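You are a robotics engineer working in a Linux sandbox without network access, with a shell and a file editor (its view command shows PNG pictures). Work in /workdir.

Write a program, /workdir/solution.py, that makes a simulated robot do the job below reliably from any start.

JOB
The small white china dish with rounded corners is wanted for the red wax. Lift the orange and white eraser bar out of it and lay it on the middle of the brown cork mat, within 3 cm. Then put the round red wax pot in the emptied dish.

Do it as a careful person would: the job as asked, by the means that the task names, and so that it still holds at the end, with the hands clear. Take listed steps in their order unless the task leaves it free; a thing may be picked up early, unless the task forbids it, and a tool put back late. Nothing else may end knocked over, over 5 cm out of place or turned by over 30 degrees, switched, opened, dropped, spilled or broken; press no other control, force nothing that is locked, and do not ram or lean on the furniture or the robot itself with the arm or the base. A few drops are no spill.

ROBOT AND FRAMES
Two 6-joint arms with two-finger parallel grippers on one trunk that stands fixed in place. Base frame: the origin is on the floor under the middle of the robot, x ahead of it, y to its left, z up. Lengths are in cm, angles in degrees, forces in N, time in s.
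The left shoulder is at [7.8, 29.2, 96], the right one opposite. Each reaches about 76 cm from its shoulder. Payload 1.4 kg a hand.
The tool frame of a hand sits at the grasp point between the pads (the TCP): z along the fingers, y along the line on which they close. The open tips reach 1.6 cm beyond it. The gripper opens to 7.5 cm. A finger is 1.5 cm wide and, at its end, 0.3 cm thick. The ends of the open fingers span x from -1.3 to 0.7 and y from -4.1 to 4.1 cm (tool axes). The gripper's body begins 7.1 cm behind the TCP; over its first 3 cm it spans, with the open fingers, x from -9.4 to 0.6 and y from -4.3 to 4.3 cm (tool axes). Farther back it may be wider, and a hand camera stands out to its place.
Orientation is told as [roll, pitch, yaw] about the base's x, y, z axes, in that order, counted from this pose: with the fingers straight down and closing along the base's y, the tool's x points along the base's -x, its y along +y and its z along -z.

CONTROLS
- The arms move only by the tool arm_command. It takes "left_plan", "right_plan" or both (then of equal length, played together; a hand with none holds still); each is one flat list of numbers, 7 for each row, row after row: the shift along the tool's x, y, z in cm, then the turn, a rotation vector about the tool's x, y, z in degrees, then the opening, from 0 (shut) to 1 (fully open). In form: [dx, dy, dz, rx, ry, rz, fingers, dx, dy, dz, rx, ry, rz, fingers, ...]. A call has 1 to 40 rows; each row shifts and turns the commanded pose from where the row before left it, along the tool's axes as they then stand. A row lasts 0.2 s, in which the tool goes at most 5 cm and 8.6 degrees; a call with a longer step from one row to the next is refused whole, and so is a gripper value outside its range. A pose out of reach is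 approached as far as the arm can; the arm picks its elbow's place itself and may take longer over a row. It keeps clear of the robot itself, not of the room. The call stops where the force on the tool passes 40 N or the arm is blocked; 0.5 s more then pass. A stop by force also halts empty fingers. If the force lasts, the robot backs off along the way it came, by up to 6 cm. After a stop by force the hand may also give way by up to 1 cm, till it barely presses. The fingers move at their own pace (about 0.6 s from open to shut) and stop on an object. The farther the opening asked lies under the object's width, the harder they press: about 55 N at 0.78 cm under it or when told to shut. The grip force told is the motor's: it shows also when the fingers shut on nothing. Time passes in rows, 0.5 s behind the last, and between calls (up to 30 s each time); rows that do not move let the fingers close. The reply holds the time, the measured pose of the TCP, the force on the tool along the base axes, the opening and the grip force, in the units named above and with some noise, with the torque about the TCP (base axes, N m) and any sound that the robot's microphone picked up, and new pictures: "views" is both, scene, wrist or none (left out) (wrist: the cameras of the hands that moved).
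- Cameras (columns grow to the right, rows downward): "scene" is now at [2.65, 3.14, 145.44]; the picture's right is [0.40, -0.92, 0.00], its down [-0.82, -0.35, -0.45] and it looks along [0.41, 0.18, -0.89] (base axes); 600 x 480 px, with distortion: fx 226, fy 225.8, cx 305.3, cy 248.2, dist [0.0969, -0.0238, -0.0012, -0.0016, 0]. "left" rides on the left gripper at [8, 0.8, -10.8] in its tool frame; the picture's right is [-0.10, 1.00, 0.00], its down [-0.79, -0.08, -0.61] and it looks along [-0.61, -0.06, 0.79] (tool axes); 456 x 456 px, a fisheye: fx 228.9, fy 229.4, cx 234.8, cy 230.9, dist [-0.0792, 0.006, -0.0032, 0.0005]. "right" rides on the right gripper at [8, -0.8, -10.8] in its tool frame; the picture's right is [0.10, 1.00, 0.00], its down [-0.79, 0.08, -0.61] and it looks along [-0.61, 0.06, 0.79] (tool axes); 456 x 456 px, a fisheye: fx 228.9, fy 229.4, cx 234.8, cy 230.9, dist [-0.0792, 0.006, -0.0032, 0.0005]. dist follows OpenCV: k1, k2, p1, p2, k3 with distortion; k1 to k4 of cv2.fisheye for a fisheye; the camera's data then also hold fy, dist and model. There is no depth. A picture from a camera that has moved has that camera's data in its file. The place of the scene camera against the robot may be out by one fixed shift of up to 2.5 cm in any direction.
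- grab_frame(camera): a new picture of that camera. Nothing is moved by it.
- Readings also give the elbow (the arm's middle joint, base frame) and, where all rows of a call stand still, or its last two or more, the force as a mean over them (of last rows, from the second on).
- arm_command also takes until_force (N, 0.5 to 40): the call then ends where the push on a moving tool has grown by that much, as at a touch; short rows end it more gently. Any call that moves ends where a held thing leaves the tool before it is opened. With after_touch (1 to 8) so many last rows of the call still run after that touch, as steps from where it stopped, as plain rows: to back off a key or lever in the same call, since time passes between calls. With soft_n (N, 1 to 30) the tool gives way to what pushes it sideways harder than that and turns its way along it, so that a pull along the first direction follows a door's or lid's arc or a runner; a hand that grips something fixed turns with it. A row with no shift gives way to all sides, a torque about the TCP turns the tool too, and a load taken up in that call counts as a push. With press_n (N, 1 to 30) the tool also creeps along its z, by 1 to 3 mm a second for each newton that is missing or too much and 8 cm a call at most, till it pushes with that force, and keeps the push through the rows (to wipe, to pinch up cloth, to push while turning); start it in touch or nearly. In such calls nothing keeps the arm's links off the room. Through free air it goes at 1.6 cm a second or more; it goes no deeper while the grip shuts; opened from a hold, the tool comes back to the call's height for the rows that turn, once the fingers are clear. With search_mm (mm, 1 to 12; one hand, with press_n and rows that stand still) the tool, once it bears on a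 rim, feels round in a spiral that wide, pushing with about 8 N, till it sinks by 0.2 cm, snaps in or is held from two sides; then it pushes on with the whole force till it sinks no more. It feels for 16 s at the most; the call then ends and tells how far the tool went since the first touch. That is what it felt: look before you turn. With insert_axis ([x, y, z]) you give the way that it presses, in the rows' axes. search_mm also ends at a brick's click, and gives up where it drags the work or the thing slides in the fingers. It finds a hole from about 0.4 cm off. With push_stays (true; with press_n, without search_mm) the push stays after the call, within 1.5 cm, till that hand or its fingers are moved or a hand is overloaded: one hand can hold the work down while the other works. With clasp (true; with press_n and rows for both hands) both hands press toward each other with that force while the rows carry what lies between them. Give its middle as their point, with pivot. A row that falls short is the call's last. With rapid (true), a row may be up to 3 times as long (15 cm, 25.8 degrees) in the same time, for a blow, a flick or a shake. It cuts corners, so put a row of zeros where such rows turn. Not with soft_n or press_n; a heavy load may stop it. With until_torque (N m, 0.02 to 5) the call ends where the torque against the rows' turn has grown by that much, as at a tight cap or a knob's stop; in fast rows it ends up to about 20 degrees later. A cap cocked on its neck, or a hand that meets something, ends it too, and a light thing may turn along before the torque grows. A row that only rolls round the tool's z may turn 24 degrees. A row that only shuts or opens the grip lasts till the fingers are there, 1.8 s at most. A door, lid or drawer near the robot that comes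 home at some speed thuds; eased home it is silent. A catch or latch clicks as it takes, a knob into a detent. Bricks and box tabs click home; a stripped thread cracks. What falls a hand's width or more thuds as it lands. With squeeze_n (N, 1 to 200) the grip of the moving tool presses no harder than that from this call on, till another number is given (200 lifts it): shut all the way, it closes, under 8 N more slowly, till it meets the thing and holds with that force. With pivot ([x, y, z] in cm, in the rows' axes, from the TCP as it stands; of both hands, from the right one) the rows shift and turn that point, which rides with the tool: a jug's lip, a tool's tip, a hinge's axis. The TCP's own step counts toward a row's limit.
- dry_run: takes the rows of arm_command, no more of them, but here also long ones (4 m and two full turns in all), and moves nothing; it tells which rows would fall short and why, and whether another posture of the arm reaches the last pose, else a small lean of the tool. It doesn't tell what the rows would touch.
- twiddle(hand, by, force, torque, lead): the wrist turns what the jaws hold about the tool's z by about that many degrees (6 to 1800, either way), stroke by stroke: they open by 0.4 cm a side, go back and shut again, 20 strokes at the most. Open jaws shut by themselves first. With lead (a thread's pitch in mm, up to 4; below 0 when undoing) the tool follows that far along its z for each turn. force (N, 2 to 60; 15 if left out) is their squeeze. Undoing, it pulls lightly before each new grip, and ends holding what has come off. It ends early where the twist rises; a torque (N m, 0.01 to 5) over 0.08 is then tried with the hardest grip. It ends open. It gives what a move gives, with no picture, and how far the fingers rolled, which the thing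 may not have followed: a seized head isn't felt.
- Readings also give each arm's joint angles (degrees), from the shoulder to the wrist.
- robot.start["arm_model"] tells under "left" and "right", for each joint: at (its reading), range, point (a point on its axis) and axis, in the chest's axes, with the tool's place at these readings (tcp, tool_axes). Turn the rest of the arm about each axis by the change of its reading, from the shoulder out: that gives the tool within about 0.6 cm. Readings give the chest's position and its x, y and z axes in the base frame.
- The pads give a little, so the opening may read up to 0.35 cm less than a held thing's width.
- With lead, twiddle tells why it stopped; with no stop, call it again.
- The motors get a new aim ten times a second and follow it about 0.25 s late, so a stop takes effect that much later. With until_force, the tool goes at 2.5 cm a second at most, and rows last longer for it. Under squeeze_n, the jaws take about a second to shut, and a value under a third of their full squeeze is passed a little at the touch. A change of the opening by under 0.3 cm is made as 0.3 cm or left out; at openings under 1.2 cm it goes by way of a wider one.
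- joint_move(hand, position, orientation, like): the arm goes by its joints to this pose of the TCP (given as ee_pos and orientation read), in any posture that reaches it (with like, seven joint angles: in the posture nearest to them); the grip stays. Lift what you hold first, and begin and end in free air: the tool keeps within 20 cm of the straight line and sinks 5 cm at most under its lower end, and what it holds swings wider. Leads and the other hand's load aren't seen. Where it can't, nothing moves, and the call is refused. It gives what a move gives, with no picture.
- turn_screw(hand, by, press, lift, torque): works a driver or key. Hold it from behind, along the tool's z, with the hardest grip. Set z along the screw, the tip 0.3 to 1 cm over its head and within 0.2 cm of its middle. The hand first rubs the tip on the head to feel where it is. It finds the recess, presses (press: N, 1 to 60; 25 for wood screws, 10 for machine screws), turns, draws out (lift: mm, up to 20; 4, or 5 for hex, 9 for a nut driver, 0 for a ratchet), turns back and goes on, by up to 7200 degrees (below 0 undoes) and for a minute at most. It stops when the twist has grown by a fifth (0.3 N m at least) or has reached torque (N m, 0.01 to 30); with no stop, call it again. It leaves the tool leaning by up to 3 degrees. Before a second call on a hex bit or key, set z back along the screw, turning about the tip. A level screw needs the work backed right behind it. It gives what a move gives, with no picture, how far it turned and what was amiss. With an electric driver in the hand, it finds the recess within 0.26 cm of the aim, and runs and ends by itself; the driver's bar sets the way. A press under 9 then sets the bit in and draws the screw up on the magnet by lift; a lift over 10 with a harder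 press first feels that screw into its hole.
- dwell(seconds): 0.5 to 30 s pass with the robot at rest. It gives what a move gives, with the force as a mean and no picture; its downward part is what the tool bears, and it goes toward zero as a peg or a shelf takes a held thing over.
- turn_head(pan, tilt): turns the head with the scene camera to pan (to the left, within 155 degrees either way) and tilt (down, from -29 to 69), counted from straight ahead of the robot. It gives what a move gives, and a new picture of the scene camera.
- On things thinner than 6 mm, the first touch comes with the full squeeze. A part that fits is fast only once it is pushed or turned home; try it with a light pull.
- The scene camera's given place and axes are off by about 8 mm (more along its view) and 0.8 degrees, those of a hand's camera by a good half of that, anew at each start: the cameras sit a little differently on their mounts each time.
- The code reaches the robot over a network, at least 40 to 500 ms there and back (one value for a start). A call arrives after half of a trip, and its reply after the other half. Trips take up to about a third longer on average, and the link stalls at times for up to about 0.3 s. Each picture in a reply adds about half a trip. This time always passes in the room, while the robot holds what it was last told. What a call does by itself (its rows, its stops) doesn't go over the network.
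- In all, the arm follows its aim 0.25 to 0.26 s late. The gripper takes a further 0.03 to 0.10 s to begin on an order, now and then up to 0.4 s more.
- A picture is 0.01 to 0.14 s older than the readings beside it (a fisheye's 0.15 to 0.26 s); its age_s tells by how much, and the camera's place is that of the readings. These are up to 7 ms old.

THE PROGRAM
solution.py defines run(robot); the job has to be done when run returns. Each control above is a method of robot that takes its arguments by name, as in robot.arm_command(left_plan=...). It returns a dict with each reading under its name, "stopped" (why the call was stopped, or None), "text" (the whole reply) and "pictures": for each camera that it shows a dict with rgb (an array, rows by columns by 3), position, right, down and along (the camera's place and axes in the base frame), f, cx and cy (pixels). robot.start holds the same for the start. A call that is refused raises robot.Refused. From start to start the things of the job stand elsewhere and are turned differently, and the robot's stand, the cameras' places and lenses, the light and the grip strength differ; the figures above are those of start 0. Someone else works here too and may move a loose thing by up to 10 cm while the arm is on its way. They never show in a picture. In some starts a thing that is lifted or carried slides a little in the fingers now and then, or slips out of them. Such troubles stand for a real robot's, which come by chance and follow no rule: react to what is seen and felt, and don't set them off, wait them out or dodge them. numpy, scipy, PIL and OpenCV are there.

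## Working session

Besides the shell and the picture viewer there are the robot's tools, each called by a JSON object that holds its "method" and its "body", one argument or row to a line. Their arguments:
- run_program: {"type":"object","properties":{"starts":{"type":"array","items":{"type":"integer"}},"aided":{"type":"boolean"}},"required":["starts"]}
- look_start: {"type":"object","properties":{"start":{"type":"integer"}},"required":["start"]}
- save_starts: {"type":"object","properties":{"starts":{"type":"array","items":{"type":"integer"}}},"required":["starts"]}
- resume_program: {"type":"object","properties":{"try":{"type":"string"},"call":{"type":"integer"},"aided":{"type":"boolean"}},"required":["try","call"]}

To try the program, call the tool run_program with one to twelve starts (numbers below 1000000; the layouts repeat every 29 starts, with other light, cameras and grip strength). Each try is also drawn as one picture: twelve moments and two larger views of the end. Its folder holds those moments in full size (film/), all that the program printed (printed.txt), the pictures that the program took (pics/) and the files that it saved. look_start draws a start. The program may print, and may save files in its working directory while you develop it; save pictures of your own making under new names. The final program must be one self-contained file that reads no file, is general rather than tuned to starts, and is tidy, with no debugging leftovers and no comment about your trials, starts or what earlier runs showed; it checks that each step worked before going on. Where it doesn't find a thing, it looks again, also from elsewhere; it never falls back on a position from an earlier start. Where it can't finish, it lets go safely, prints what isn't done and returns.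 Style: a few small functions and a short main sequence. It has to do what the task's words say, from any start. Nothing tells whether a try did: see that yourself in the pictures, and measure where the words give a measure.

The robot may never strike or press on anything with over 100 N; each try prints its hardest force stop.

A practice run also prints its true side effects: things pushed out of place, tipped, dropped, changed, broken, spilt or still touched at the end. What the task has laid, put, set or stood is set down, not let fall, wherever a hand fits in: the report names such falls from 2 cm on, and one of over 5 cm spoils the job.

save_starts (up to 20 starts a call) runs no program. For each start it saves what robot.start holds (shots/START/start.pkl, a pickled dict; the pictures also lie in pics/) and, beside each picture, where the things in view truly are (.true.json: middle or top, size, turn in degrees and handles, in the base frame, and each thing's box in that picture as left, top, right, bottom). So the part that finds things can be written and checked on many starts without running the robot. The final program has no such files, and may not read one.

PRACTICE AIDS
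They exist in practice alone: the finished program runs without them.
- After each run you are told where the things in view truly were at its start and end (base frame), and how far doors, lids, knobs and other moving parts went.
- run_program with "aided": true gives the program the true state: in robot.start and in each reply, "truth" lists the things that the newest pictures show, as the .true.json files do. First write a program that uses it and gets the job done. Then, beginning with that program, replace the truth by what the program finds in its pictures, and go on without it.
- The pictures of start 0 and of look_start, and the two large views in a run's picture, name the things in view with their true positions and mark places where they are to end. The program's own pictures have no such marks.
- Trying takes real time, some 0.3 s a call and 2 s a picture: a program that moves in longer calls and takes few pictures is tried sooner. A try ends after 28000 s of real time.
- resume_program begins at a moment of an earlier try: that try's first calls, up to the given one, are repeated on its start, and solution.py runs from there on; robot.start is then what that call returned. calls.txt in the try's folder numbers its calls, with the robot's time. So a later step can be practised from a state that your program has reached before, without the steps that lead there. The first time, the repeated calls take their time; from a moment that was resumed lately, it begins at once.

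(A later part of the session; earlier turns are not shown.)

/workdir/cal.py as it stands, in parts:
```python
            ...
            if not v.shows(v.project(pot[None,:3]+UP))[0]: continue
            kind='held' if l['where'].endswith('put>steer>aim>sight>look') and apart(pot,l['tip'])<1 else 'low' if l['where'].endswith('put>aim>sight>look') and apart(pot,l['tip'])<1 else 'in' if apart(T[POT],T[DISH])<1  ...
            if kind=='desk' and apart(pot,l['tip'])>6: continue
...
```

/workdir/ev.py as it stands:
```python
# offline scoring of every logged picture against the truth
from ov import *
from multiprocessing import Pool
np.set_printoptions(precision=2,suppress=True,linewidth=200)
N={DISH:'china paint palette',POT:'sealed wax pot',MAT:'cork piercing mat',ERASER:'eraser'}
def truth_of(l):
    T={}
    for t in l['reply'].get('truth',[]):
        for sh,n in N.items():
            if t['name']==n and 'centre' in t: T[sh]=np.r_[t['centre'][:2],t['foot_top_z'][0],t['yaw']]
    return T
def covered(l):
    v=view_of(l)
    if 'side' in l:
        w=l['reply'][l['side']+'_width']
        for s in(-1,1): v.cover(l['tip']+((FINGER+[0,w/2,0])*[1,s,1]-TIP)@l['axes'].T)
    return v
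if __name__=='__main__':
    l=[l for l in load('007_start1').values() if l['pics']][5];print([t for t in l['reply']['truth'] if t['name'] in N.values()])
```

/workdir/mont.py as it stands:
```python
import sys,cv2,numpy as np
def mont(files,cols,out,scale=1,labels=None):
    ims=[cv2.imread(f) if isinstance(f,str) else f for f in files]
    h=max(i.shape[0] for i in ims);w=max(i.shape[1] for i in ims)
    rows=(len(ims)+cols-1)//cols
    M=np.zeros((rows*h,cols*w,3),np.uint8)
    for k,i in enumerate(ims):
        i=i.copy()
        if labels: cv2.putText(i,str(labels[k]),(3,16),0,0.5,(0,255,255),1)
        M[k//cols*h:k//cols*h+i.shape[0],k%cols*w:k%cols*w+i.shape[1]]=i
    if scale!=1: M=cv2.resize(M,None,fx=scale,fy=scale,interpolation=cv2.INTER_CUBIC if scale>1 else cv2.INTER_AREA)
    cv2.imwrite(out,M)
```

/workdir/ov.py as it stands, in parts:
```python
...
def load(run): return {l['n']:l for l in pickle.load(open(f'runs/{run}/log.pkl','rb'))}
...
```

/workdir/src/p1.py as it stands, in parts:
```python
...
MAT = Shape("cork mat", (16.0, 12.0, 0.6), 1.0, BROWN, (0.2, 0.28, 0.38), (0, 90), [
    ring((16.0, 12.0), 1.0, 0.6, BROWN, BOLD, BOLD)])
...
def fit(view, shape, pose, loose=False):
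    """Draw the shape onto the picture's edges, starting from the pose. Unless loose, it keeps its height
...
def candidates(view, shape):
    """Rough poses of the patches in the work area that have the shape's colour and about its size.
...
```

View /workdir/v/o.png

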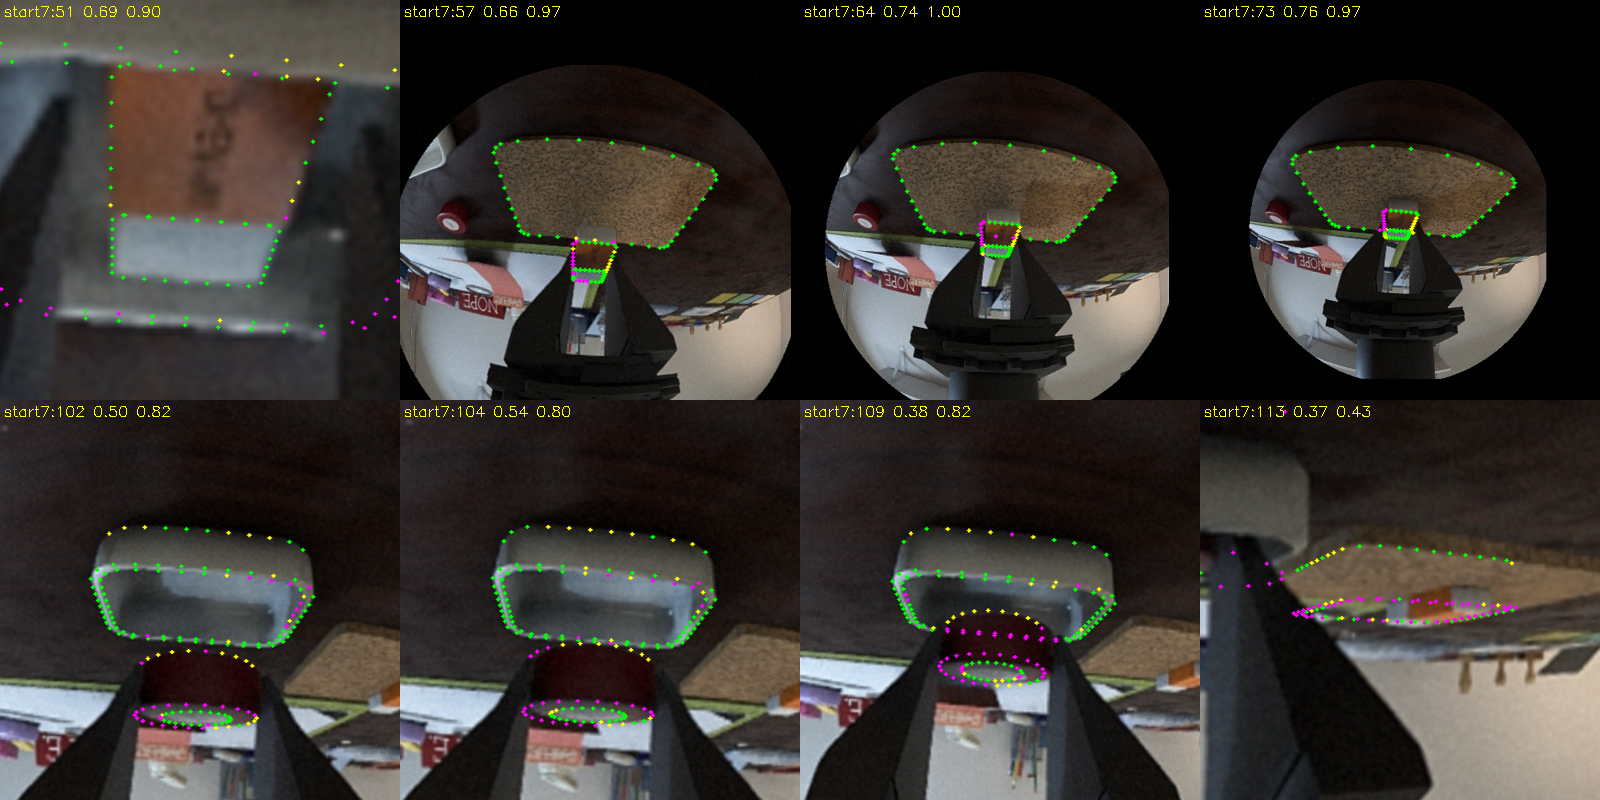

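```bash
cd /workdir && grep -n -E "gauge|mount|calibrate>look" runs/008_start12/log.txt | cut -c1-150; grep -h -E "fit (eraser|wax)" -B1 runs/008_start1[2-5]/log.txt runs/008_start6/log.txt | grep -v '^--' | cut -c1-110 | sed -e 's/put>steer>aim>sight>look//' | paste - - | cut -c1-170 | sed -e 's/  */ /g'
```

```text
12:8 t14.6 r calibrate>look tip [41.88 5.97 82.18]  yaw 45 lean 21 w 3.81 g 0.0 F [-0.6 -1.4  1.2] 
13:      gauge [0.00 0.00 0.00]
18:12 t18.4 r calibrate>look tip [40.83 10.90 80.62]  yaw 46 lean 18 w 3.81 g 0.0 F [5.6 6.8 0.1] 
19:      gauge [0.79 -0.55 -0.32]
26:18 t24.5 r calibrate>look tip [39.23 14.21 81.07]  yaw 45 lean 19 w 3.81 g 0.1 F [-0.3  0.5  0.1] 
27:      gauge [0.79 -0.55 -0.32]
30:20 t26.3 r calibrate>look tip [39.31 14.22 80.24]  yaw 45 lean 18 w 3.81 g 0.1 F [-0.3  0.6 -0.4] 
31:      gauge [0.79 -0.55 -0.32]
33:21 t27.2 r calibrate>look tip [39.32 14.16 80.20]  yaw 45 lean 17 w 3.81 g 0.1 F [-0.6 -0.6 -1.8] 
34:      gauge [0.79 -0.55 -0.32]
45:31 t41.7 l calibrate>look tip [43.24 16.10 82.12]  yaw -20 lean 11 w 3.81 g 0.0 F [-0.2  0.4  0.7] 
46:      gauge [0.00 0.00 0.00]
55:39 t48.9 l calibrate>look tip [39.94 12.05 81.61]  yaw -21 lean 11 w 3.81 g 0.0 F [0.1 0.7 1.9] 
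56:      gauge [0.20 0.50 -0.29]
59:41 t50.7 l calibrate>look tip [39.97 11.98 81.18]  yaw -21 lean 11 w 3.81 g 0.0 F [0.5 0.5 1.6] 
60:      mount [0.19 0.50 -0.27]
68 t85.0 l tip [43.73 10.19 80.37] yaw -48 lean 27 w 2.11 g 17.7 F [-2.9 0.4 -1.4] 	 fit eraser 0.81 [43.62 10.36 79.88 -47 1 -0] [-0.87 1.58 3.08]
70 t86.7 l tip [44.26 11.04 80.38] yaw -47 lean 28 w 2.11 g 17.4 F [ 2.6 -2. -1.5] 	 fit eraser 0.81 [44.18 11.21 80.00 -47 1 0] [-0.73 1.14 3.41]
74 t91.5 l tip [44.59 11.03 79.02] yaw -47 lean 29 w 2.11 g 17.5 F [-1.5 -0.7 -1.1] 	 fit eraser 0.82 [44.51 11.22 78.66 -47 -1 0] [-0.75 0.81 3.67]
83 t100.3 l tip [44.85 10.68 77.20] yaw -47 lean 31 w 2.11 g 17.2 F [-1.8 1.1 7.8]	 fit eraser 0.87 [44.78 10.83 76.64 -47 0 -0] [-0.54 0.61 3.49]
112 t136.4 r tip [49.42 -2.20 80.75] yaw 45 lean 15 w 4.19 g 17.6 F [-4.7 -4.1 -0.7]	 fit wax pot 0.59 [49.48 -2.15 80.45 90 -1 -2] [-0.16 0.41 -0.52]
114 t138.4 r tip [47.76 -4.52 79.35] yaw 45 lean 12 w 4.19 g 17.6 F [ 6.3 3.1 -1.1]	 fit wax pot 0.60 [47.84 -4.43 79.03 90 1 1] [-0.36 -1.54 0.35]
121 t144.4 r tip [48.37 -4.63 78.76] yaw 46 lean 13 w 4.19 g 17.2 F [-10.4 -4.9 -0	 fit wax pot 0.53 [48.37 -4.54 78.45 91 0 1] [-0.45 -1.83 1.16]
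125 t149.7 r tip [48.08 -4.81 76.88] yaw 46 lean 13 w 4.19 g 17.7 F [1.1 2. 0.6] 	 fit wax pot 0.52 [48.32 -4.51 76.47 90 -1 0] [-0.29 -1.83 1.63]
58 t83.9 l tip [44.21 11.83 80.33] yaw -46 lean 28 w 2.15 g 18.1 F [ 3.4 -3. -1.6] 	 fit eraser 0.78 [44.18 11.86 79.91 -45 0 0] [0.39 -3.96 -0.92]
60 t86.8 l tip [44.34 12.24 80.39] yaw -46 lean 28 w 2.15 g 18.0 F [-3.5 1.5 -1.3] 	 fit eraser 0.83 [44.36 12.13 80.02 -47 -0 1] [0.51 -2.90 -1.96]
64 t92.8 l tip [44.47 12.26 79.20] yaw -46 lean 29 w 2.15 g 18.0 F [-4.1 1. 1.5] 	 fit eraser 0.79 [44.45 12.29 78.82 -46 -1 1] [0.45 -2.92 -2.10]
68 t97.6 l tip [44.46 12.07 77.00] yaw -46 lean 29 w 2.15 g 17.8 F [1.1 1.1 1.4] 	 fit eraser 0.67 [43.99 12.27 76.76 -50 0 -1] [0.45 -2.78 -2.10]
114 t159.4 r tip [49.10 -4.67 80.83] yaw 45 lean 15 w 4.2 g 18.3 F [-8.1 -5.7 -0.6] 	 fit wax pot 0.56 [49.33 -4.42 80.59 69 -2 -1] [0.02 2.06 -1.98]
116 t162.0 r tip [47.88 -5.53 79.80] yaw 45 lean 13 w 4.2 g 18.0 F [-5.1 -3.6 -2. ] 	 fit wax pot 0.62 [48.16 -5.22 79.48 68 -1 -0] [-0.13 1.75 -1.09]
119 t166.1 r tip [48.09 -5.50 78.95] yaw 45 lean 13 w 4.2 g 17.7 F [-4.1 -2.9 -0.2] 	 fit wax pot 0.58 [48.34 -5.21 78.60 68 -1 0] [-0.22 1.54 -0.34]
123 t173.2 r tip [47.94 -5.72 76.77] yaw 45 lean 13 w 4.2 g 17.9 F [ 0.6 0.5 -0.1] 	 fit wax pot 0.49 [48.33 -5.24 76.36 68 -2 0] [-0.13 1.59 -0.18]
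52 t69.5 l tip [44.36 11.35 80.38] yaw -42 lean 26 w 2.12 g 18.0 F [ 2. -1. -1.7] 	 fit eraser 0.86 [44.25 11.46 79.68 -42 1 0] [-0.31 3.55 -1.15]
54 t73.4 l tip [43.95 11.51 80.52] yaw -42 lean 26 w 2.12 g 17.4 F [-3.3 2.2 -1. ] 	 fit eraser 0.81 [43.89 11.57 79.65 -42 1 1] [-0.39 3.29 -0.61]
58 t77.5 l tip [43.79 11.32 79.54] yaw -42 lean 27 w 2.12 g 18.1 F [-4.7 2.2 0.7] 	 fit eraser 0.76 [43.66 11.10 78.62 -46 -0 -2] [-0.36 3.55 -0.38]
61 t80.8 l tip [44.02 11.42 80.49] yaw -43 lean 26 w 2.12 g 17.4 F [-2. -0.1 -1.4] 	 fit eraser 0.78 [43.95 11.24 79.55 -46 0 -1] [-0.36 3.38 -0.52]
65 t84.7 l tip [43.99 11.75 79.86] yaw -43 lean 27 w 2.12 g 16.7 F [-0.7 0.1 0.7] 	 fit eraser 0.75 [43.90 11.55 78.93 -48 -0 -2] [-0.43 3.44 -0.38]
69 t89.1 l tip [43.84 11.81 77.46] yaw -43 lean 27 w 2.12 g 16.8 F [ 2.2 -0.9 -0.1] 	 fit eraser 0.84 [43.81 11.83 76.56 -43 -0 1] [-0.40 3.25 -0.24]
97 t125.3 r tip [48.74 -5.18 80.77] yaw 46 lean 16 w 4.2 g 17.1 F [-4.1 -3.6 0.3] 	 fit wax pot 0.66 [48.81 -5.12 80.35 60 -2 -1] [-0.02 -1.07 -0.02]
99 t127.2 r tip [48.41 -5.00 80.58] yaw 47 lean 14 w 4.2 g 17.4 F [-4.7 -3. -0.5] 	 fit wax pot 0.69 [48.47 -4.94 80.07 60 -0 0] [-0.19 -0.95 0.45]
103 t131.1 r tip [48.40 -4.86 78.99] yaw 47 lean 14 w 4.2 g 17.4 F [ 0.2 -1. 1.2] 	 fit wax pot 0.63 [48.43 -4.79 78.48 60 0 0] [-0.18 -0.98 0.45]
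107 t135.9 r tip [48.40 -4.91 76.91] yaw 48 lean 13 w 4.2 g 17.1 F [4.4 2. 1.1] 	 fit wax pot 0.56 [48.66 -4.60 76.27 61 -1 -0] [-0.07 -1.51 0.79]
58 t79.0 l tip [45.07 11.39 80.70] yaw -47 lean 28 w 2.12 g 18.0 F [ 2.8 -2.6 -1.1] 	 fit eraser 0.69 [44.85 11.40 80.24 -49 0 -1] [0.25 -2.69 -1.69]
60 t81.1 l tip [44.67 12.03 80.76] yaw -47 lean 28 w 2.12 g 18.4 F [ 2.3 -2.2 -1.4] 	 fit eraser 0.69 [44.40 12.05 80.38 -50 0 -1] [0.30 -1.89 -1.82]
64 t85.6 l tip [44.85 12.02 79.32] yaw -47 lean 29 w 2.12 g 17.8 F [ 0. 1. -0.1] 	 fit eraser 0.64 [44.46 11.86 78.92 -54 -1 -3] [0.34 -1.79 -1.99]
68 t90.0 l tip [44.91 12.24 77.05] yaw -47 lean 29 w 2.12 g 18.1 F [-1.6 0.3 1.6] 	 fit eraser 0.76 [44.79 12.38 76.65 -47 -1 0] [0.37 -2.01 -1.81]
97 t131.5 r tip [48.58 -4.28 80.67] yaw 44 lean 32 w 4.23 g 18.6 F [ 3.3 3.6 -1.7] 	 fit wax pot 0.76 [48.49 -4.33 80.12 54 0 1] [-0.57 -1.39 0.97]
99 t133.6 r tip [48.31 -4.57 80.61] yaw 44 lean 32 w 4.23 g 18.0 F [ 2.9 3.3 -1.3] 	 fit wax pot 0.77 [48.26 -4.61 80.11 53 0 1] [-0.66 -0.78 1.08]
104 t139.2 r tip [48.33 -4.82 78.99] yaw 44 lean 34 w 4.23 g 18.0 F [0.2 0.2 1.9] 	 fit wax pot 0.66 [48.25 -4.81 78.49 53 -2 1] [-0.65 -0.68 1.05]
108 t143.8 r tip [48.24 -4.87 76.95] yaw 44 lean 34 w 4.23 g 17.5 F [-1.6 0. 0.8]	 fit wax pot 0.54 [48.53 -4.50 76.37 53 -2 1] [-0.50 -0.50 0.80]
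112 t148.3 r put>search>sight>look tip [48.31 -4.82 79.84] yaw 44 lean 32 w 4.23 g 18.2 F [ 0.2 0.5 -2.4] 	 fit wax pot 0.68 [48.24 -4.75 79.26 53 -1 2] [-0.58 -0.
114 t150.4 r tip [48.28 -4.85 79.83] yaw 45 lean 32 w 4.23 g 18.6 F [ 0.4 -0.4 -1.9]	 fit wax pot 0.71 [48.26 -4.76 79.31 54 -1 2] [-0.65 -0.60 0.86]
116 t152.6 r tip [48.23 -4.80 79.85] yaw 44 lean 32 w 4.23 g 17.7 F [-0.4 0.1 -1.9]	 fit wax pot 0.70 [48.18 -4.77 79.32 54 -1 2] [-0.65 -0.52 0.95]
120 t156.8 r tip [48.46 -4.36 79.19] yaw 44 lean 33 w 4.23 g 17.8 F [ 0.8 -0.5 1.6]	 fit wax pot 0.67 [48.40 -4.29 78.67 53 -2 1] [-0.61 -0.69 1.05]
124 t160.9 r tip [48.27 -4.50 79.88] yaw 44 lean 32 w 4.23 g 17.7 F [ 4.6 1.2 -1.4]	 fit wax pot 0.71 [48.21 -4.45 79.37 53 -1 2] [-0.59 -0.47 0.88]
131 t167.8 r tip [48.32 -4.51 79.21] yaw 44 lean 32 w 4.23 g 18.0 F [-0.4 1.2 1.2]	 fit wax pot 0.63 [48.23 -4.52 78.72 53 -1 1] [-0.64 -0.61 1.04]
135 t172.2 r tip [48.24 -4.63 76.89] yaw 44 lean 33 w 4.23 g 18.4 F [-2.8 -2. 1. ]	 fit wax pot 0.52 [48.53 -4.25 76.31 54 -2 1] [-0.47 -0.34 0.88]
140 t177.6 r put>search>sight>look tip [48.25 -4.60 79.99] yaw 44 lean 31 w 4.23 g 17.6 F [ 1.9 0.3 -3.3] 	 fit wax pot 0.63 [48.21 -4.52 79.40 54 0 2] [-0.57 -0.3
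142 t179.7 r tip [48.45 -4.47 80.09] yaw 44 lean 32 w 4.23 g 17.9 F [ 3.7 1.6 -1.9]	 fit wax pot 0.73 [48.37 -4.47 79.59 54 0 1] [-0.63 -0.50 1.01]
144 t181.8 r tip [48.31 -4.61 79.98] yaw 44 lean 32 w 4.23 g 17.4 F [ 4.2 2.8 -2.3]	 fit wax pot 0.72 [48.24 -4.59 79.48 54 -0 1] [-0.66 -0.50 0.89]
149 t186.9 r tip [48.36 -4.68 79.18] yaw 44 lean 33 w 4.23 g 17.9 F [-0.6 0.4 1.2]	 fit wax pot 0.66 [48.31 -4.68 78.68 54 -1 1] [-0.66 -0.44 0.88]
153 t191.3 r tip [48.30 -4.76 76.90] yaw 44 lean 33 w 4.23 g 18.0 F [-0.3 -0.1 1.5]	 fit wax pot 0.53 [48.62 -4.35 76.31 54 -2 1] [-0.48 -0.50 0.91]
157 t195.8 r put>search>sight>look tip [48.31 -4.83 79.87] yaw 44 lean 32 w 4.23 g 17.6 F [-0.3 0.2 -2.3] 	 fit wax pot 0.63 [48.25 -4.81 79.26 54 0 1] [-0.57 -0.4
59 t75.1 l tip [43.72 10.98 80.71] yaw -45 lean 28 w 2.13 g 19.8 F [ 3. -1.2 -2.1] 	 fit eraser 0.80 [43.79 10.92 80.18 -45 -0 -0] [0.10 0.73 -1.77]
61 t77.1 l tip [44.24 12.02 80.60] yaw -45 lean 28 w 2.13 g 20.0 F [ 2.1 -2.3 -1.2] 	 fit eraser 0.66 [44.11 11.67 80.08 -50 -0 -3] [0.06 1.33 -1.71]
65 t81.3 l tip [44.45 12.19 79.44] yaw -45 lean 29 w 2.13 g 20.2 F [ 0. -0.7 1.1] 	 fit eraser 0.56 [44.09 11.92 78.95 -54 -1 -5] [0.01 1.37 -1.75]
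69 t85.4 l tip [44.52 12.18 77.16] yaw -45 lean 29 w 2.13 g 20.1 F [0.7 0.9 1.6] 	 fit eraser 0.66 [44.45 11.81 76.67 -50 -2 -3] [0.17 1.26 -1.68]
114 t139.5 r tip [48.68 -5.40 80.31] yaw 44 lean 20 w 4.2 g 20.2 F [ 4.9 2.4 -1.1] 	 fit wax pot 0.59 [48.88 -5.14 79.84 73 -0 1] [-0.58 -0.36 3.09]
116 t141.6 r tip [47.72 -4.25 80.04] yaw 47 lean 20 w 4.2 g 20.0 F [ 4.8 2.7 -1.8] 	 fit wax pot 0.65 [47.90 -3.96 79.55 76 -1 1] [-0.90 -1.88 4.03]
123 t148.3 r tip [47.85 -4.00 79.02] yaw 47 lean 21 w 4.2 g 19.9 F [-0.1 -0.6 1.3] 	 fit wax pot 0.61 [48.05 -3.74 78.54 76 -1 0] [-0.92 -2.15 3.98]
127 t152.4 r tip [47.78 -4.19 76.88] yaw 47 lean 21 w 4.2 g 20.4 F [0.3 0.3 2.1] 	 fit wax pot 0.55 [48.19 -3.66 76.31 76 -2 -1] [-0.75 -2.68 3.72]
```

```bash
cd /workdir && sed -n 1,62p runs/008_start12/log.txt | cut -c1-150; python ov.py -f 008_start12:8,12,18,20,21,31,39,41; python - <<'E'
from ev import *
L=load('008_start12')
for n in (3,8,12,18,31,39):
    if n in L: print(n,{k.name:v for k,v in truth_of(L[n]).items()})
E
```

```text
1 t2.2 r survey>views>make_way>park tip [27.73 -39.07 96.50] miss [-0.27 -0.07 0.00] yaw -0 lean 0 w 7.49 g 0.0 F [-5.1  2.5 -2.8] 
2 t5.0 l survey>views>make_way>park tip [27.81 38.95 96.58] miss [-0.19 -0.05 0.08] yaw -0 lean 0 w 7.49 g 0.1 F [-6.  -1.5 -3.5] 
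3 turn_head {'pan': 0, 'tilt': 56}
      find dish ok 0.76/0.33 [52.26 -5.99 76.00 135 0 -0] [-0.49 0.00 0.10] n 8
      find cork mat ok 1.00/0.48 [46.78 10.85 76.01 136 0 -0] [-1.44 -0.16 0.23] n 10
      find eraser ok 1.00/0.65 [51.22 -6.03 76.40 316 0 0] [-1.43 -0.18 0.22] n 8
      find wax pot ok 0.68/0.33 [50.09 -15.35 76.00 0 -0 -0] [-1.42 -0.18 0.24] n 15
4 t11.1 r calibrate>travel tip [42.14 6.17 85.19] miss [0.17 0.13 0.69] yaw 45 lean 21 w 3.81 g 0.0 F [-8.9 -8.7 -1.4] 
5 t12.1 r calibrate>sink tip [42.17 6.23 84.01] miss [0.20 0.19 0.36] yaw 45 lean 21 w 3.81 g 0.0 F [2.3 2.9 1.6] 
6 t13.1 r calibrate>sink tip [42.02 6.01 82.90] miss [0.02 -0.06 -0.16] yaw 45 lean 21 w 3.81 g 0.2 F [2.1 2.4 2.3] 
7 t13.8 r calibrate>sink tip [41.88 5.99 82.21] miss [-0.09 -0.05 0.09] yaw 45 lean 21 w 3.81 g 0.0 F [2.3 2.6 1.8] 
8 t14.6 r calibrate>look tip [41.88 5.97 82.18]  yaw 45 lean 21 w 3.81 g 0.0 F [-0.6 -1.4  1.2] 
      gauge [0.00 0.00 0.00]
      find cork mat ok 0.65/0.59 [45.81 15.92 76.00 40 0 -0] [-0.16 2.11 -2.62] n 11
9 t15.7 r calibrate>travel>rise tip [42.24 6.26 83.44] miss [0.01 -0.04 -0.21] yaw 45 lean 24 w 3.81 g 0.1 F [ 0.1 -0.2 -0.9] 
10 t16.6 r calibrate>travel tip [41.69 11.87 83.74] miss [0.24 0.33 0.30] yaw 46 lean 21 w 3.81 g 0.1 F [-8.6 -9.9 -1.9] 
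11 t17.7 r calibrate>sink tip [40.83 10.90 80.63] miss [-0.70 -0.74 -2.04] yaw 46 lean 18 w 3.81 g 0.0 F [ 6.7  6.9 -0.4] 
12 t18.4 r calibrate>look tip [40.83 10.90 80.62]  yaw 46 lean 18 w 3.81 g 0.0 F [5.6 6.8 0.1] 
      gauge [0.79 -0.55 -0.32]
      find cork mat ok 0.66/0.59 [43.75 18.89 75.97 48 -0 0] [1.07 1.76 -2.65] n 15
13 t19.5 r calibrate>travel>rise tip [41.95 12.19 86.00] miss [0.86 0.99 2.55] yaw 46 lean 22 w 3.81 g 0.1 F [-6.5 -8.5 -0.4] 
14 t20.3 r calibrate>travel tip [40.87 12.36 84.48] miss [1.05 -2.60 -0.02] yaw 45 lean 19 w 3.81 g 0.0 F [-0.9 -0.5  0.8] 
15 t21.7 r calibrate>sink tip [38.90 13.99 82.54] miss [-0.31 -0.15 -0.24] yaw 45 lean 19 w 3.81 g 0.1 F [-2.2 -5.   0.6] 
16 t22.7 r calibrate>sink tip [39.15 14.24 82.47] miss [0.00 0.18 0.74] yaw 45 lean 19 w 3.81 g 0.0 F [-0.3 -0.6  1.4] 
17 t23.7 r calibrate>sink tip [39.17 14.08 81.15] miss [-0.19 -0.25 -0.53] yaw 45 lean 18 w 3.81 g 0.1 F [0.4 0.2 0.1] 
18 t24.5 r calibrate>look tip [39.23 14.21 81.07]  yaw 45 lean 19 w 3.81 g 0.1 F [-0.3  0.5  0.1] 
      gauge [0.79 -0.55 -0.32]
      find cork mat NO 0.55/0.54 [46.56 15.12 76.01 45 0 0] [0.46 1.81 -3.96] n 11
19 t25.5 r calibrate>sink tip [39.40 14.38 80.50] miss [0.00 0.13 -0.07] yaw 45 lean 19 w 3.81 g 0.1 F [ 0.4  0.2 -0.8] 
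20 t26.3 r calibrate>look tip [39.31 14.22 80.24]  yaw 45 lean 18 w 3.81 g 0.1 F [-0.3  0.6 -0.4] 
      gauge [0.79 -0.55 -0.32]
      find cork mat ok 0.62/0.57 [44.25 17.63 76.00 48 -0 0] [1.04 -0.52 -3.02] n 9
21 t27.2 r calibrate>look tip [39.32 14.16 80.20]  yaw 45 lean 17 w 3.81 g 0.1 F [-0.6 -0.6 -1.8] 
      gauge [0.79 -0.55 -0.32]
      find cork mat ok 0.56/0.54 [47.68 14.43 76.01 134 0 -0] [0.79 -1.38 -0.61] n 7
22 t28.2 r calibrate>make_way>park>rise tip [38.99 13.84 79.28] miss [-0.51 -0.62 -2.25] yaw 45 lean 14 w 3.81 g 0.1 F [ 0.1  1.  -2.6] 
23 t29.3 r calibrate>make_way>park>rise tip [39.51 14.45 81.44] miss [0.26 0.31 -2.06] yaw 45 lean 16 w 3.81 g 0.1 F [ 1.8  2.4 -1.2] 
24 t30.1 r calibrate>make_way>park>rise tip [38.56 13.24 81.86] miss [-0.70 -0.90 -1.64] yaw 45 lean 13 w 3.81 g 0.1 F [-1.8 -2.1 -2.2] 
25 t30.9 r calibrate>make_way>park>rise tip [38.84 13.62 82.58] miss [-0.42 -0.52 -0.92] yaw 45 lean 15 w 3.81 g 0.2 F [-2.7 -2.6 -1. ] 
26 t35.3 r calibrate>make_way>park tip [27.72 -38.97 96.58] miss [-0.28 0.03 0.08] yaw -0 lean 1 w 3.81 g 0.0 F [-3.   1.9 -2.4] 
27 t37.9 l calibrate>travel tip [43.25 16.21 84.85] miss [0.06 0.10 0.35] yaw -20 lean 10 w 3.81 g 0.1 F [-7.9  3.7 -0.3] 
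28 t38.9 l calibrate>sink tip [43.67 15.97 83.76] miss [0.47 -0.13 0.28] yaw -21 lean 11 w 3.81 g 0.0 F [0.8 0.4 2. ] 
29 t39.9 l calibrate>sink tip [43.46 16.00 82.96] miss [0.00 -0.01 0.03] yaw -21 lean 11 w 3.81 g 0.1 F [-0.1  0.5  2.5] 
30 t40.9 l calibrate>sink tip [43.24 16.08 82.12] miss [-0.04 -0.00 -0.04] yaw -21 lean 11 w 3.81 g 0.0 F [ 1.6 -0.4  0.5] 
31 t41.7 l calibrate>look tip [43.24 16.10 82.12]  yaw -20 lean 11 w 3.81 g 0.0 F [-0.2  0.4  0.7] 
      gauge [0.00 0.00 0.00]
      find cork mat ok 1.00/0.79 [43.98 10.58 76.00 132 0 -0] [-0.08 1.04 3.11] n 17
32 t42.8 l calibrate>travel>rise tip [43.10 16.16 82.88] miss [-0.43 0.18 -0.74] yaw -20 lean 7 w 3.81 g 0.0 F [-2.6  0.8 -1.8] 
33 t43.6 l calibrate>travel>rise tip [43.09 16.15 83.24] miss [-0.07 0.03 -0.26] yaw -20 lean 6 w 3.81 g 0.0 F [-1.4  0.8 -2.1] 
34 t44.6 l calibrate>travel tip [40.04 12.03 83.36] miss [0.14 -0.07 0.12] yaw -21 lean 9 w 3.81 g 0.0 F [ 0.2 -0.1 -0.6] 
35 t45.5 l calibrate>sink tip [40.02 12.04 82.81] miss [0.11 -0.06 0.33] yaw -21 lean 10 w 3.81 g 0.0 F [ 3.  -1.5  0.5] 
36 t46.5 l calibrate>sink tip [40.11 12.04 82.34] miss [0.21 -0.06 0.32] yaw -20 lean 10 w 3.81 g 0.2 F [-1.7  1.6  0.7] 
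37 t47.3 l calibrate>sink tip [39.96 12.03 81.78] miss [0.03 -0.06 0.18] yaw -21 lean 11 w 3.81 g 0.1 F [-2.8  2.1  2.1] 
38 t48.1 l calibrate>sink tip [39.95 12.04 81.61] miss [0.01 -0.05 0.01] yaw -21 lean 11 w 3.81 g 0.1 F [0.3 0.4 2.5] 
39 t48.9 l calibrate>look tip [39.94 12.05 81.61]  yaw -21 lean 11 w 3.81 g 0.0 F [0.1 0.7 1.9] 
      gauge [0.20 0.50 -0.29]
      find cork mat ok 0.97/0.66 [44.04 10.22 76.00 132 0 0] [-0.11 1.43 3.12] n 11
40 t50.0 l calibrate>sink tip [39.98 11.98 81.18] miss [0.04 0.16 0.08] yaw -21 lean 11 w 3.81 g 0.0 F [0.5 0.7 1.6] 
41 t50.7 l calibrate>look tip [39.97 11.98 81.18]  yaw -21 lean 11 w 3.81 g 0.0 F [0.5 0.5 1.6] 
      mount [0.19 0.50 -0.27]
42 t51.6 l hover>rise tip [39.89 11.98 81.92] miss [-0.44 0.19 -0.86] yaw -21 lean 10 w 3.81 g 0.0 F [-5.   2.1 -1.6] 
43 t52.4 l hover>rise tip [39.88 11.96 83.13] miss [-0.09 -0.01 -0.37] yaw -21 lean 9 w 3.81 g 0.2 F [-0.7  0.3 -3.7] 
3 {'eraser': array([ 48.4,  -5.3,  76.4, -45. ]), 'wax pot': array([  47.2,  -14.6,   76. , -167. ]), 'cork mat': array([ 44.2,  11.7,  76. , -45. ]), 'dish': array([ 48.4,  -5.3,  76. , -45. ])}
8 {'eraser': array([ 48.4,  -5.3,  76.4, -45. ]), 'wax pot': array([  47.2,  -14.6,   76. , -167. ]), 'cork mat': array([ 44.2,  11.7,  76. , -45. ]), 'dish': array([ 48.4,  -5.3,  76. , -45. ])}
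12 {'eraser': array([ 48.4,  -5.3,  76.4, -45. ]), 'wax pot': array([  47.2,  -14.6,   76. , -167. ]), 'cork mat': array([ 44.2,  11.7,  76. , -45. ]), 'dish': array([ 48.4,  -5.3,  76. , -45. ])}
18 {'eraser': array([ 48.4,  -5.3,  76.4, -45. ]), 'wax pot': array([  47.2,  -14.6,   76. , -167. ]), 'cork mat': array([ 44.2,  11.7,  76. , -45. ]), 'dish': array([ 48.4,  -5.3,  76. , -45. ])}
31 {'eraser': array([ 48.4,  -5.3,  76.4, -45. ]), 'wax pot': array([  47.2,  -14.6,   76. , -167. ]), 'cork mat': array([ 44.2,  11.7,  76. , -45. ]), 'dish': array([ 48.4,  -5.3,  76. , -45. ])}
39 {'eraser': array([ 48.4,  -5.3,  76.4, -45. ]), 'wax pot': array([  47.2,  -14.6,   76. , -167. ]), 'cork mat': array([ 44.2,  11.7,  76. , -45. ]), 'dish': array([ 48.4,  -5.3,  76. , -45. ])}
```

View /workdir/v/o.png

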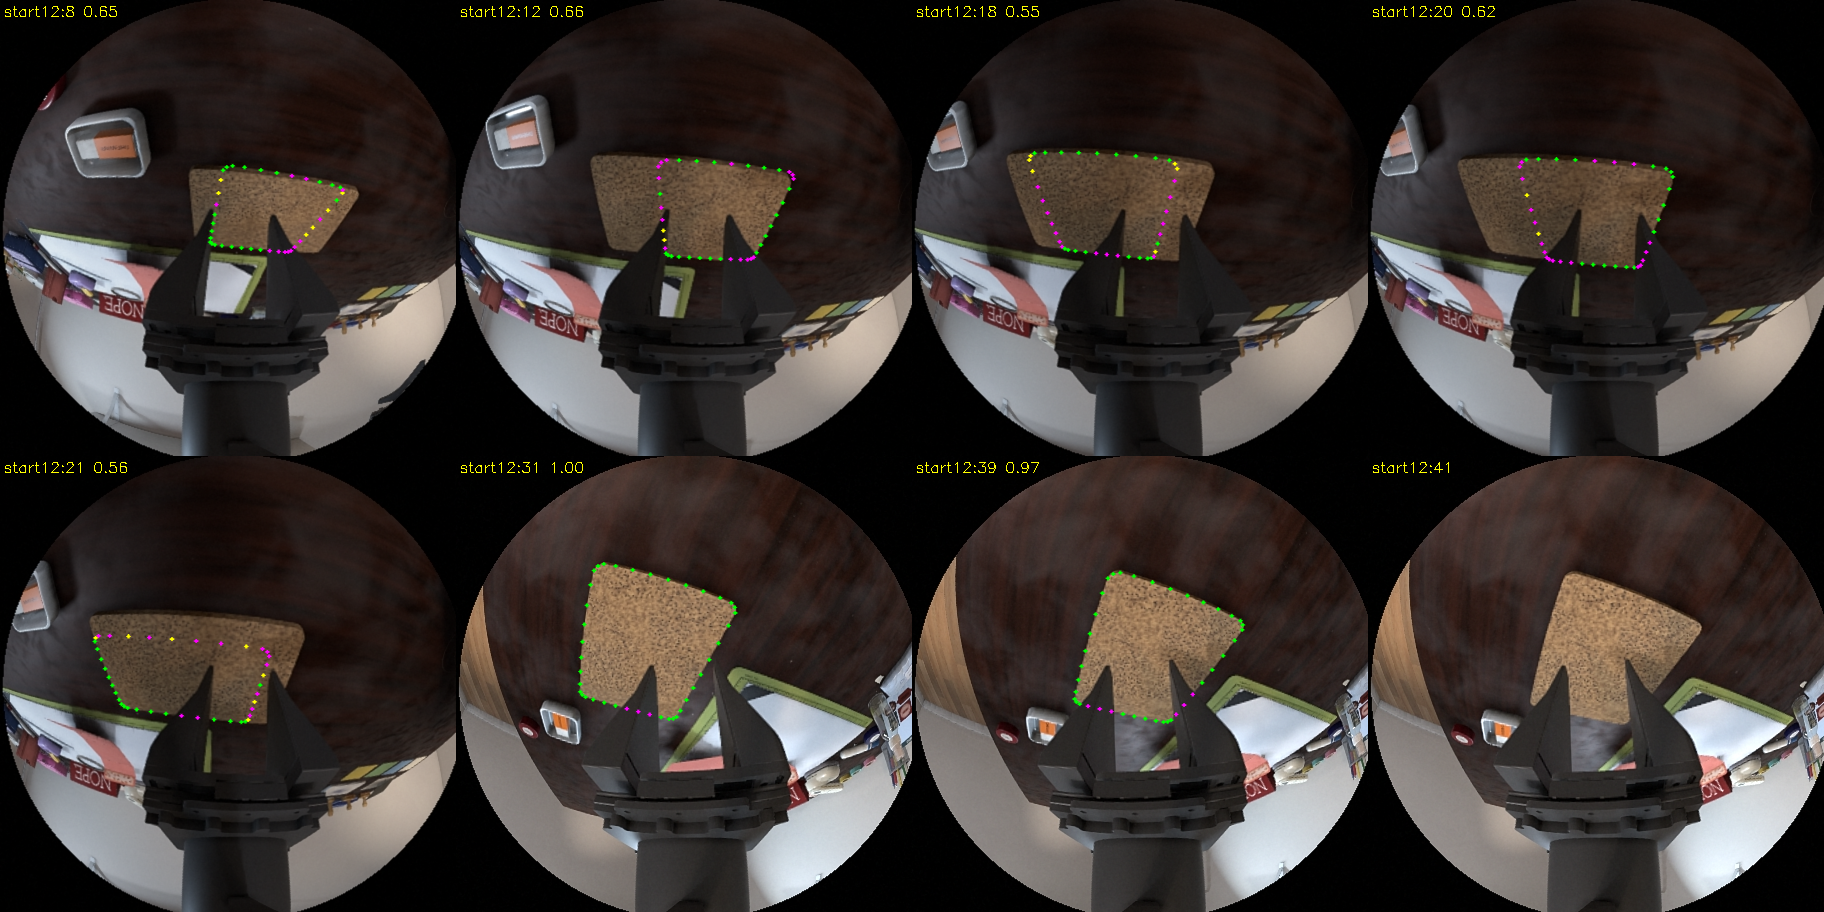

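```bash
cd /workdir && cat > t1.py <<'E'
from ev import *
L=load('008_start12')
for n in (8,12,18):
    l=L[n];v=covered(l);v.error=np.zeros(3);T=truth_of(l)
    for p in candidates(v,MAT)+[np.r_[T[MAT],0,0]]:
        f=fit(v,MAT,p);print(n,p[:4],'%.2f'%f.score,f.pose[:4],f.error)
    for e in ([0,2,-2],[0,4,-4],[0,-2,2],[0,3,-3],[1,0,0]):
        v.error=np.array(e,float);f=fit(v,MAT,np.r_[T[MAT],0,0]);print('  ',e,'%.2f'%f.score,f.pose[:4],f.error)
E
python t1.py; grep -E "find (dish|wax)" runs/008_start12/log.txt | tail -22 | cut -c1-120
```

```text
8 [74.26 50.11 76.   55.22] 0.46 [74.02 48.07 76.   53.59] [-0.17  0.31  1.32]
8 [ 75.4   51.76  76.   145.22] 0.31 [ 76.98  49.77  76.   151.24] [-0.02 -0.03  0.73]
8 [ 73.26 -11.31  76.    42.1 ] 0.51 [ 70.47 -10.78  76.    37.99] [-0.07  0.94  0.78]
8 [ 73.41  -8.49  76.   132.1 ] 0.46 [ 70.13  -7.9   76.   128.21] [-0.13  0.87  1.05]
8 [44.16 15.01 76.   44.24] 0.65 [45.81 15.92 76.   40.24] [-0.16  2.11 -2.62]
8 [ 45.59  16.41  76.   134.24] 0.56 [ 43.7   16.58  76.   137.54] [0.12 1.24 2.5 ]
8 [73.23 48.67 76.   55.32] 0.49 [70.62 42.97 76.   54.23] [-0.08 -0.64  2.17]
8 [ 74.36  50.31  76.   145.32] 0.30 [ 76.78  49.46  76.   151.23] [-0.05  0.36  1.16]
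8 [43.17 15.5  76.   44.89] 0.54 [43.82 17.53 76.   46.01] [ 0.01  0.53 -3.52]
8 [ 44.59  16.91  76.   134.89] 0.59 [ 43.61  16.78  75.99 136.26] [0.26 1.15 3.23]
8 [ 44.2  11.7  76.  -45. ] 0.97 [ 43.9   13.57  76.01 -44.98] [-0.67 -2.47  0.81]
   [0, 2, -2] 0.24 [ 42.31  11.68  75.99 -47.18] [ 0.55  2.81 -2.76]
   [0, 4, -4] 0.26 [ 42.93  12.33  75.99 -48.11] [ 0.41  4.62 -4.39]
   [0, -2, 2] 1.00 [ 43.9   13.57  76.01 -45.  ] [-0.64 -2.59  0.96]
   [0, 3, -3] 0.23 [ 41.71  11.22  76.   -47.51] [ 0.04  2.59 -3.27]
   [1, 0, 0] 0.17 [ 42.13  11.43  76.   -45.81] [ 0.97 -0.33  0.07]
12 [61.27 33.42 76.   50.77] 0.37 [61.1  35.48 76.   57.19] [ 0.04 -0.59 -1.2 ]
12 [ 62.53  34.97  76.   140.77] 0.45 [ 62.63  34.26  76.   146.97] [-0.03 -0.93 -0.42]
12 [ 72.1  -10.47  76.    41.63] 0.50 [ 69.12 -10.03  76.    37.67] [-0.05  0.79  0.73]
12 [ 72.27  -7.64  76.   131.63] 0.51 [ 71.01  -8.2   76.   129.84] [-0.04  0.15  0.44]
12 [43.8  14.31 76.   43.56] 0.20 [43.8  15.36 75.99 41.33] [0.53 0.52 0.32]
12 [ 45.25  15.69  76.   133.56] 0.67 [ 44.16  14.33  76.02 134.98] [-0.78 -0.47  0.55]
12 [62.06 32.57 76.   45.59] 0.19 [61.91 34.32 76.   44.36] [-0.11  0.08 -0.45]
12 [ 63.46  33.99  76.   135.59] 0.45 [ 62.54  34.08  76.   146.96] [-0.04 -1.09 -0.49]
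12 [41.49 16.35 76.   46.38] 0.57 [43.71 19.04 75.97 47.85] [ 1.42  1.01 -1.91]
12 [ 42.87  17.8   76.   136.38] 0.31 [ 44.71  17.25  75.99 127.22] [0.44 1.28 0.94]
12 [ 44.2  11.7  76.  -45. ] 0.38 [ 41.9   12.02  76.01 -45.06] [-0.68 -1.82  1.51]
   [0, 2, -2] 0.31 [ 43.25  12.87  76.   -47.62] [ 0.02  2.1  -1.1 ]
   [0, 4, -4] 0.50 [ 44.36  14.09  76.   -49.19] [-0.17  6.19 -3.45]
   [0, -2, 2] 0.88 [ 43.81  13.72  76.01 -45.13] [-0.68 -2.55  1.13]
   [0, 3, -3] 0.29 [ 43.69  13.23  76.   -48.75] [-0.07  3.46 -2.75]
   [1, 0, 0] 0.30 [ 43.69  12.82  76.   -46.13] [0.93 0.22 1.07]
18 [44.11 13.45 76.   42.71] 0.26 [43.28 13.21 76.   39.79] [-0.21  0.51  0.94]
18 [ 45.58  14.81  76.   132.71] 1.00 [ 43.88  13.12  76.02 134.71] [-0.91 -2.54  0.49]
18 [38.31 14.96 76.   48.05] 0.06 [38.06 14.04 76.   40.88] [ 0.01 -0.02 -0.04]
18 [ 39.65  16.45  76.   138.05] 0.35 [ 40.34  16.83  76.02 133.03] [-0.82 -1.74  1.99]
18 [ 44.2  11.7  76.  -45. ] 1.00 [ 43.87  13.12  76.02 -45.37] [-0.93 -2.54  0.5 ]
   [0, 2, -2] 0.59 [ 44.45  13.43  76.   -47.29] [-0.03  1.81  0.03]
   [0, 4, -4] 0.66 [ 43.9   13.57  76.01 -48.02] [-0.48  3.03 -0.25]
   [0, -2, 2] 1.00 [ 43.88  13.13  76.02 -45.32] [-0.9  -2.6   0.59]
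   [0, 3, -3] 0.62 [ 44.82  13.58  75.99 -48.39] [ 0.41  3.74 -0.41]
   [1, 0, 0] 0.55 [ 45.56  13.27  76.   -46.82] [1.06 0.81 0.62]
      find dish ok 1.00/0.73 [48.31 -6.18 76.02 132 0 0] [-0.85 1.56 2.78] n 21
      find dish ok 1.00/0.30 [48.31 -6.19 76.00 132 0 -0] [-0.87 1.44 2.81] n 16
      find dish ok 1.00/0.71 [48.27 -6.42 76.00 132 0 0] [-0.85 1.51 2.75] n 15
      find dish ok 1.00/0.42 [48.25 -6.44 76.00 132 0 0] [-0.80 1.56 2.69] n 13
      find dish ok 0.97/0.58 [48.25 -6.36 76.00 133 0 -0] [-0.81 1.60 2.78] n 23
      find dish ok 0.87/0.37 [48.30 -6.27 76.00 133 0 -0] [-0.80 1.70 3.20] n 15
      find dish ok 0.96/0.63 [48.46 -4.87 76.02 136 0 0] [-0.06 -1.48 0.49] n 15
      find wax pot ok 0.80/0.09 [47.22 -14.20 76.00 37 0 -0] [-0.05 -1.46 0.43] n 11
      find wax pot ok 0.79/0.07 [47.26 -14.17 76.00 57 0 0] [-0.10 -1.19 -0.04] n 9
      find dish ok 0.91/0.30 [48.37 -4.73 76.00 135 0 -0] [-0.31 -1.15 0.87] n 11
      find wax pot ok 0.79/0.17 [47.13 -14.10 76.00 57 0 0] [-0.28 -1.27 0.64] n 10
      find dish ok 0.85/0.64 [48.30 -4.69 76.00 135 0 -0] [-0.23 -1.05 1.11] n 9
      find wax pot ok 0.70/0.12 [47.09 -14.05 75.98 49 0 0] [-0.16 -1.26 0.84] n 9
      find dish ok 0.70/0.68 [48.90 -2.32 75.99 47 0 0] [0.37 0.81 -1.86] n 19
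      find wax pot ok 0.69/0.26 [47.15 -13.93 76.06 65 -0 -0] [-0.16 1.77 -1.60] n 13
      find wax pot ok 0.59/0.26 [47.02 -14.03 76.00 65 -0 -0] [-0.16 0.48 -0.52] n 8
      find dish ok 0.85/0.27 [48.22 -4.46 76.00 135 -0 -0] [-0.36 -1.53 0.35] n 5
      find dish ok 0.89/0.45 [48.30 -4.67 76.00 135 0 -0] [-0.45 -1.84 1.18] n 12
      find dish ok 0.92/0.37 [48.17 -4.70 76.00 134 0 -0] [-0.39 -1.79 1.58] n 12
      find dish ok 0.78/0.24 [48.27 -4.68 76.00 134 0 0] [-0.36 -1.73 1.65] n 5
      find dish ok 1.00/0.00 [48.26 -4.64 76.00 135 -0 0] [-0.41 -1.72 1.37] n 3
      find wax pot ok 0.77/0.07 [48.15 -4.84 76.37 51 0 -0] [-0.38 -1.67 1.41] n 15
```

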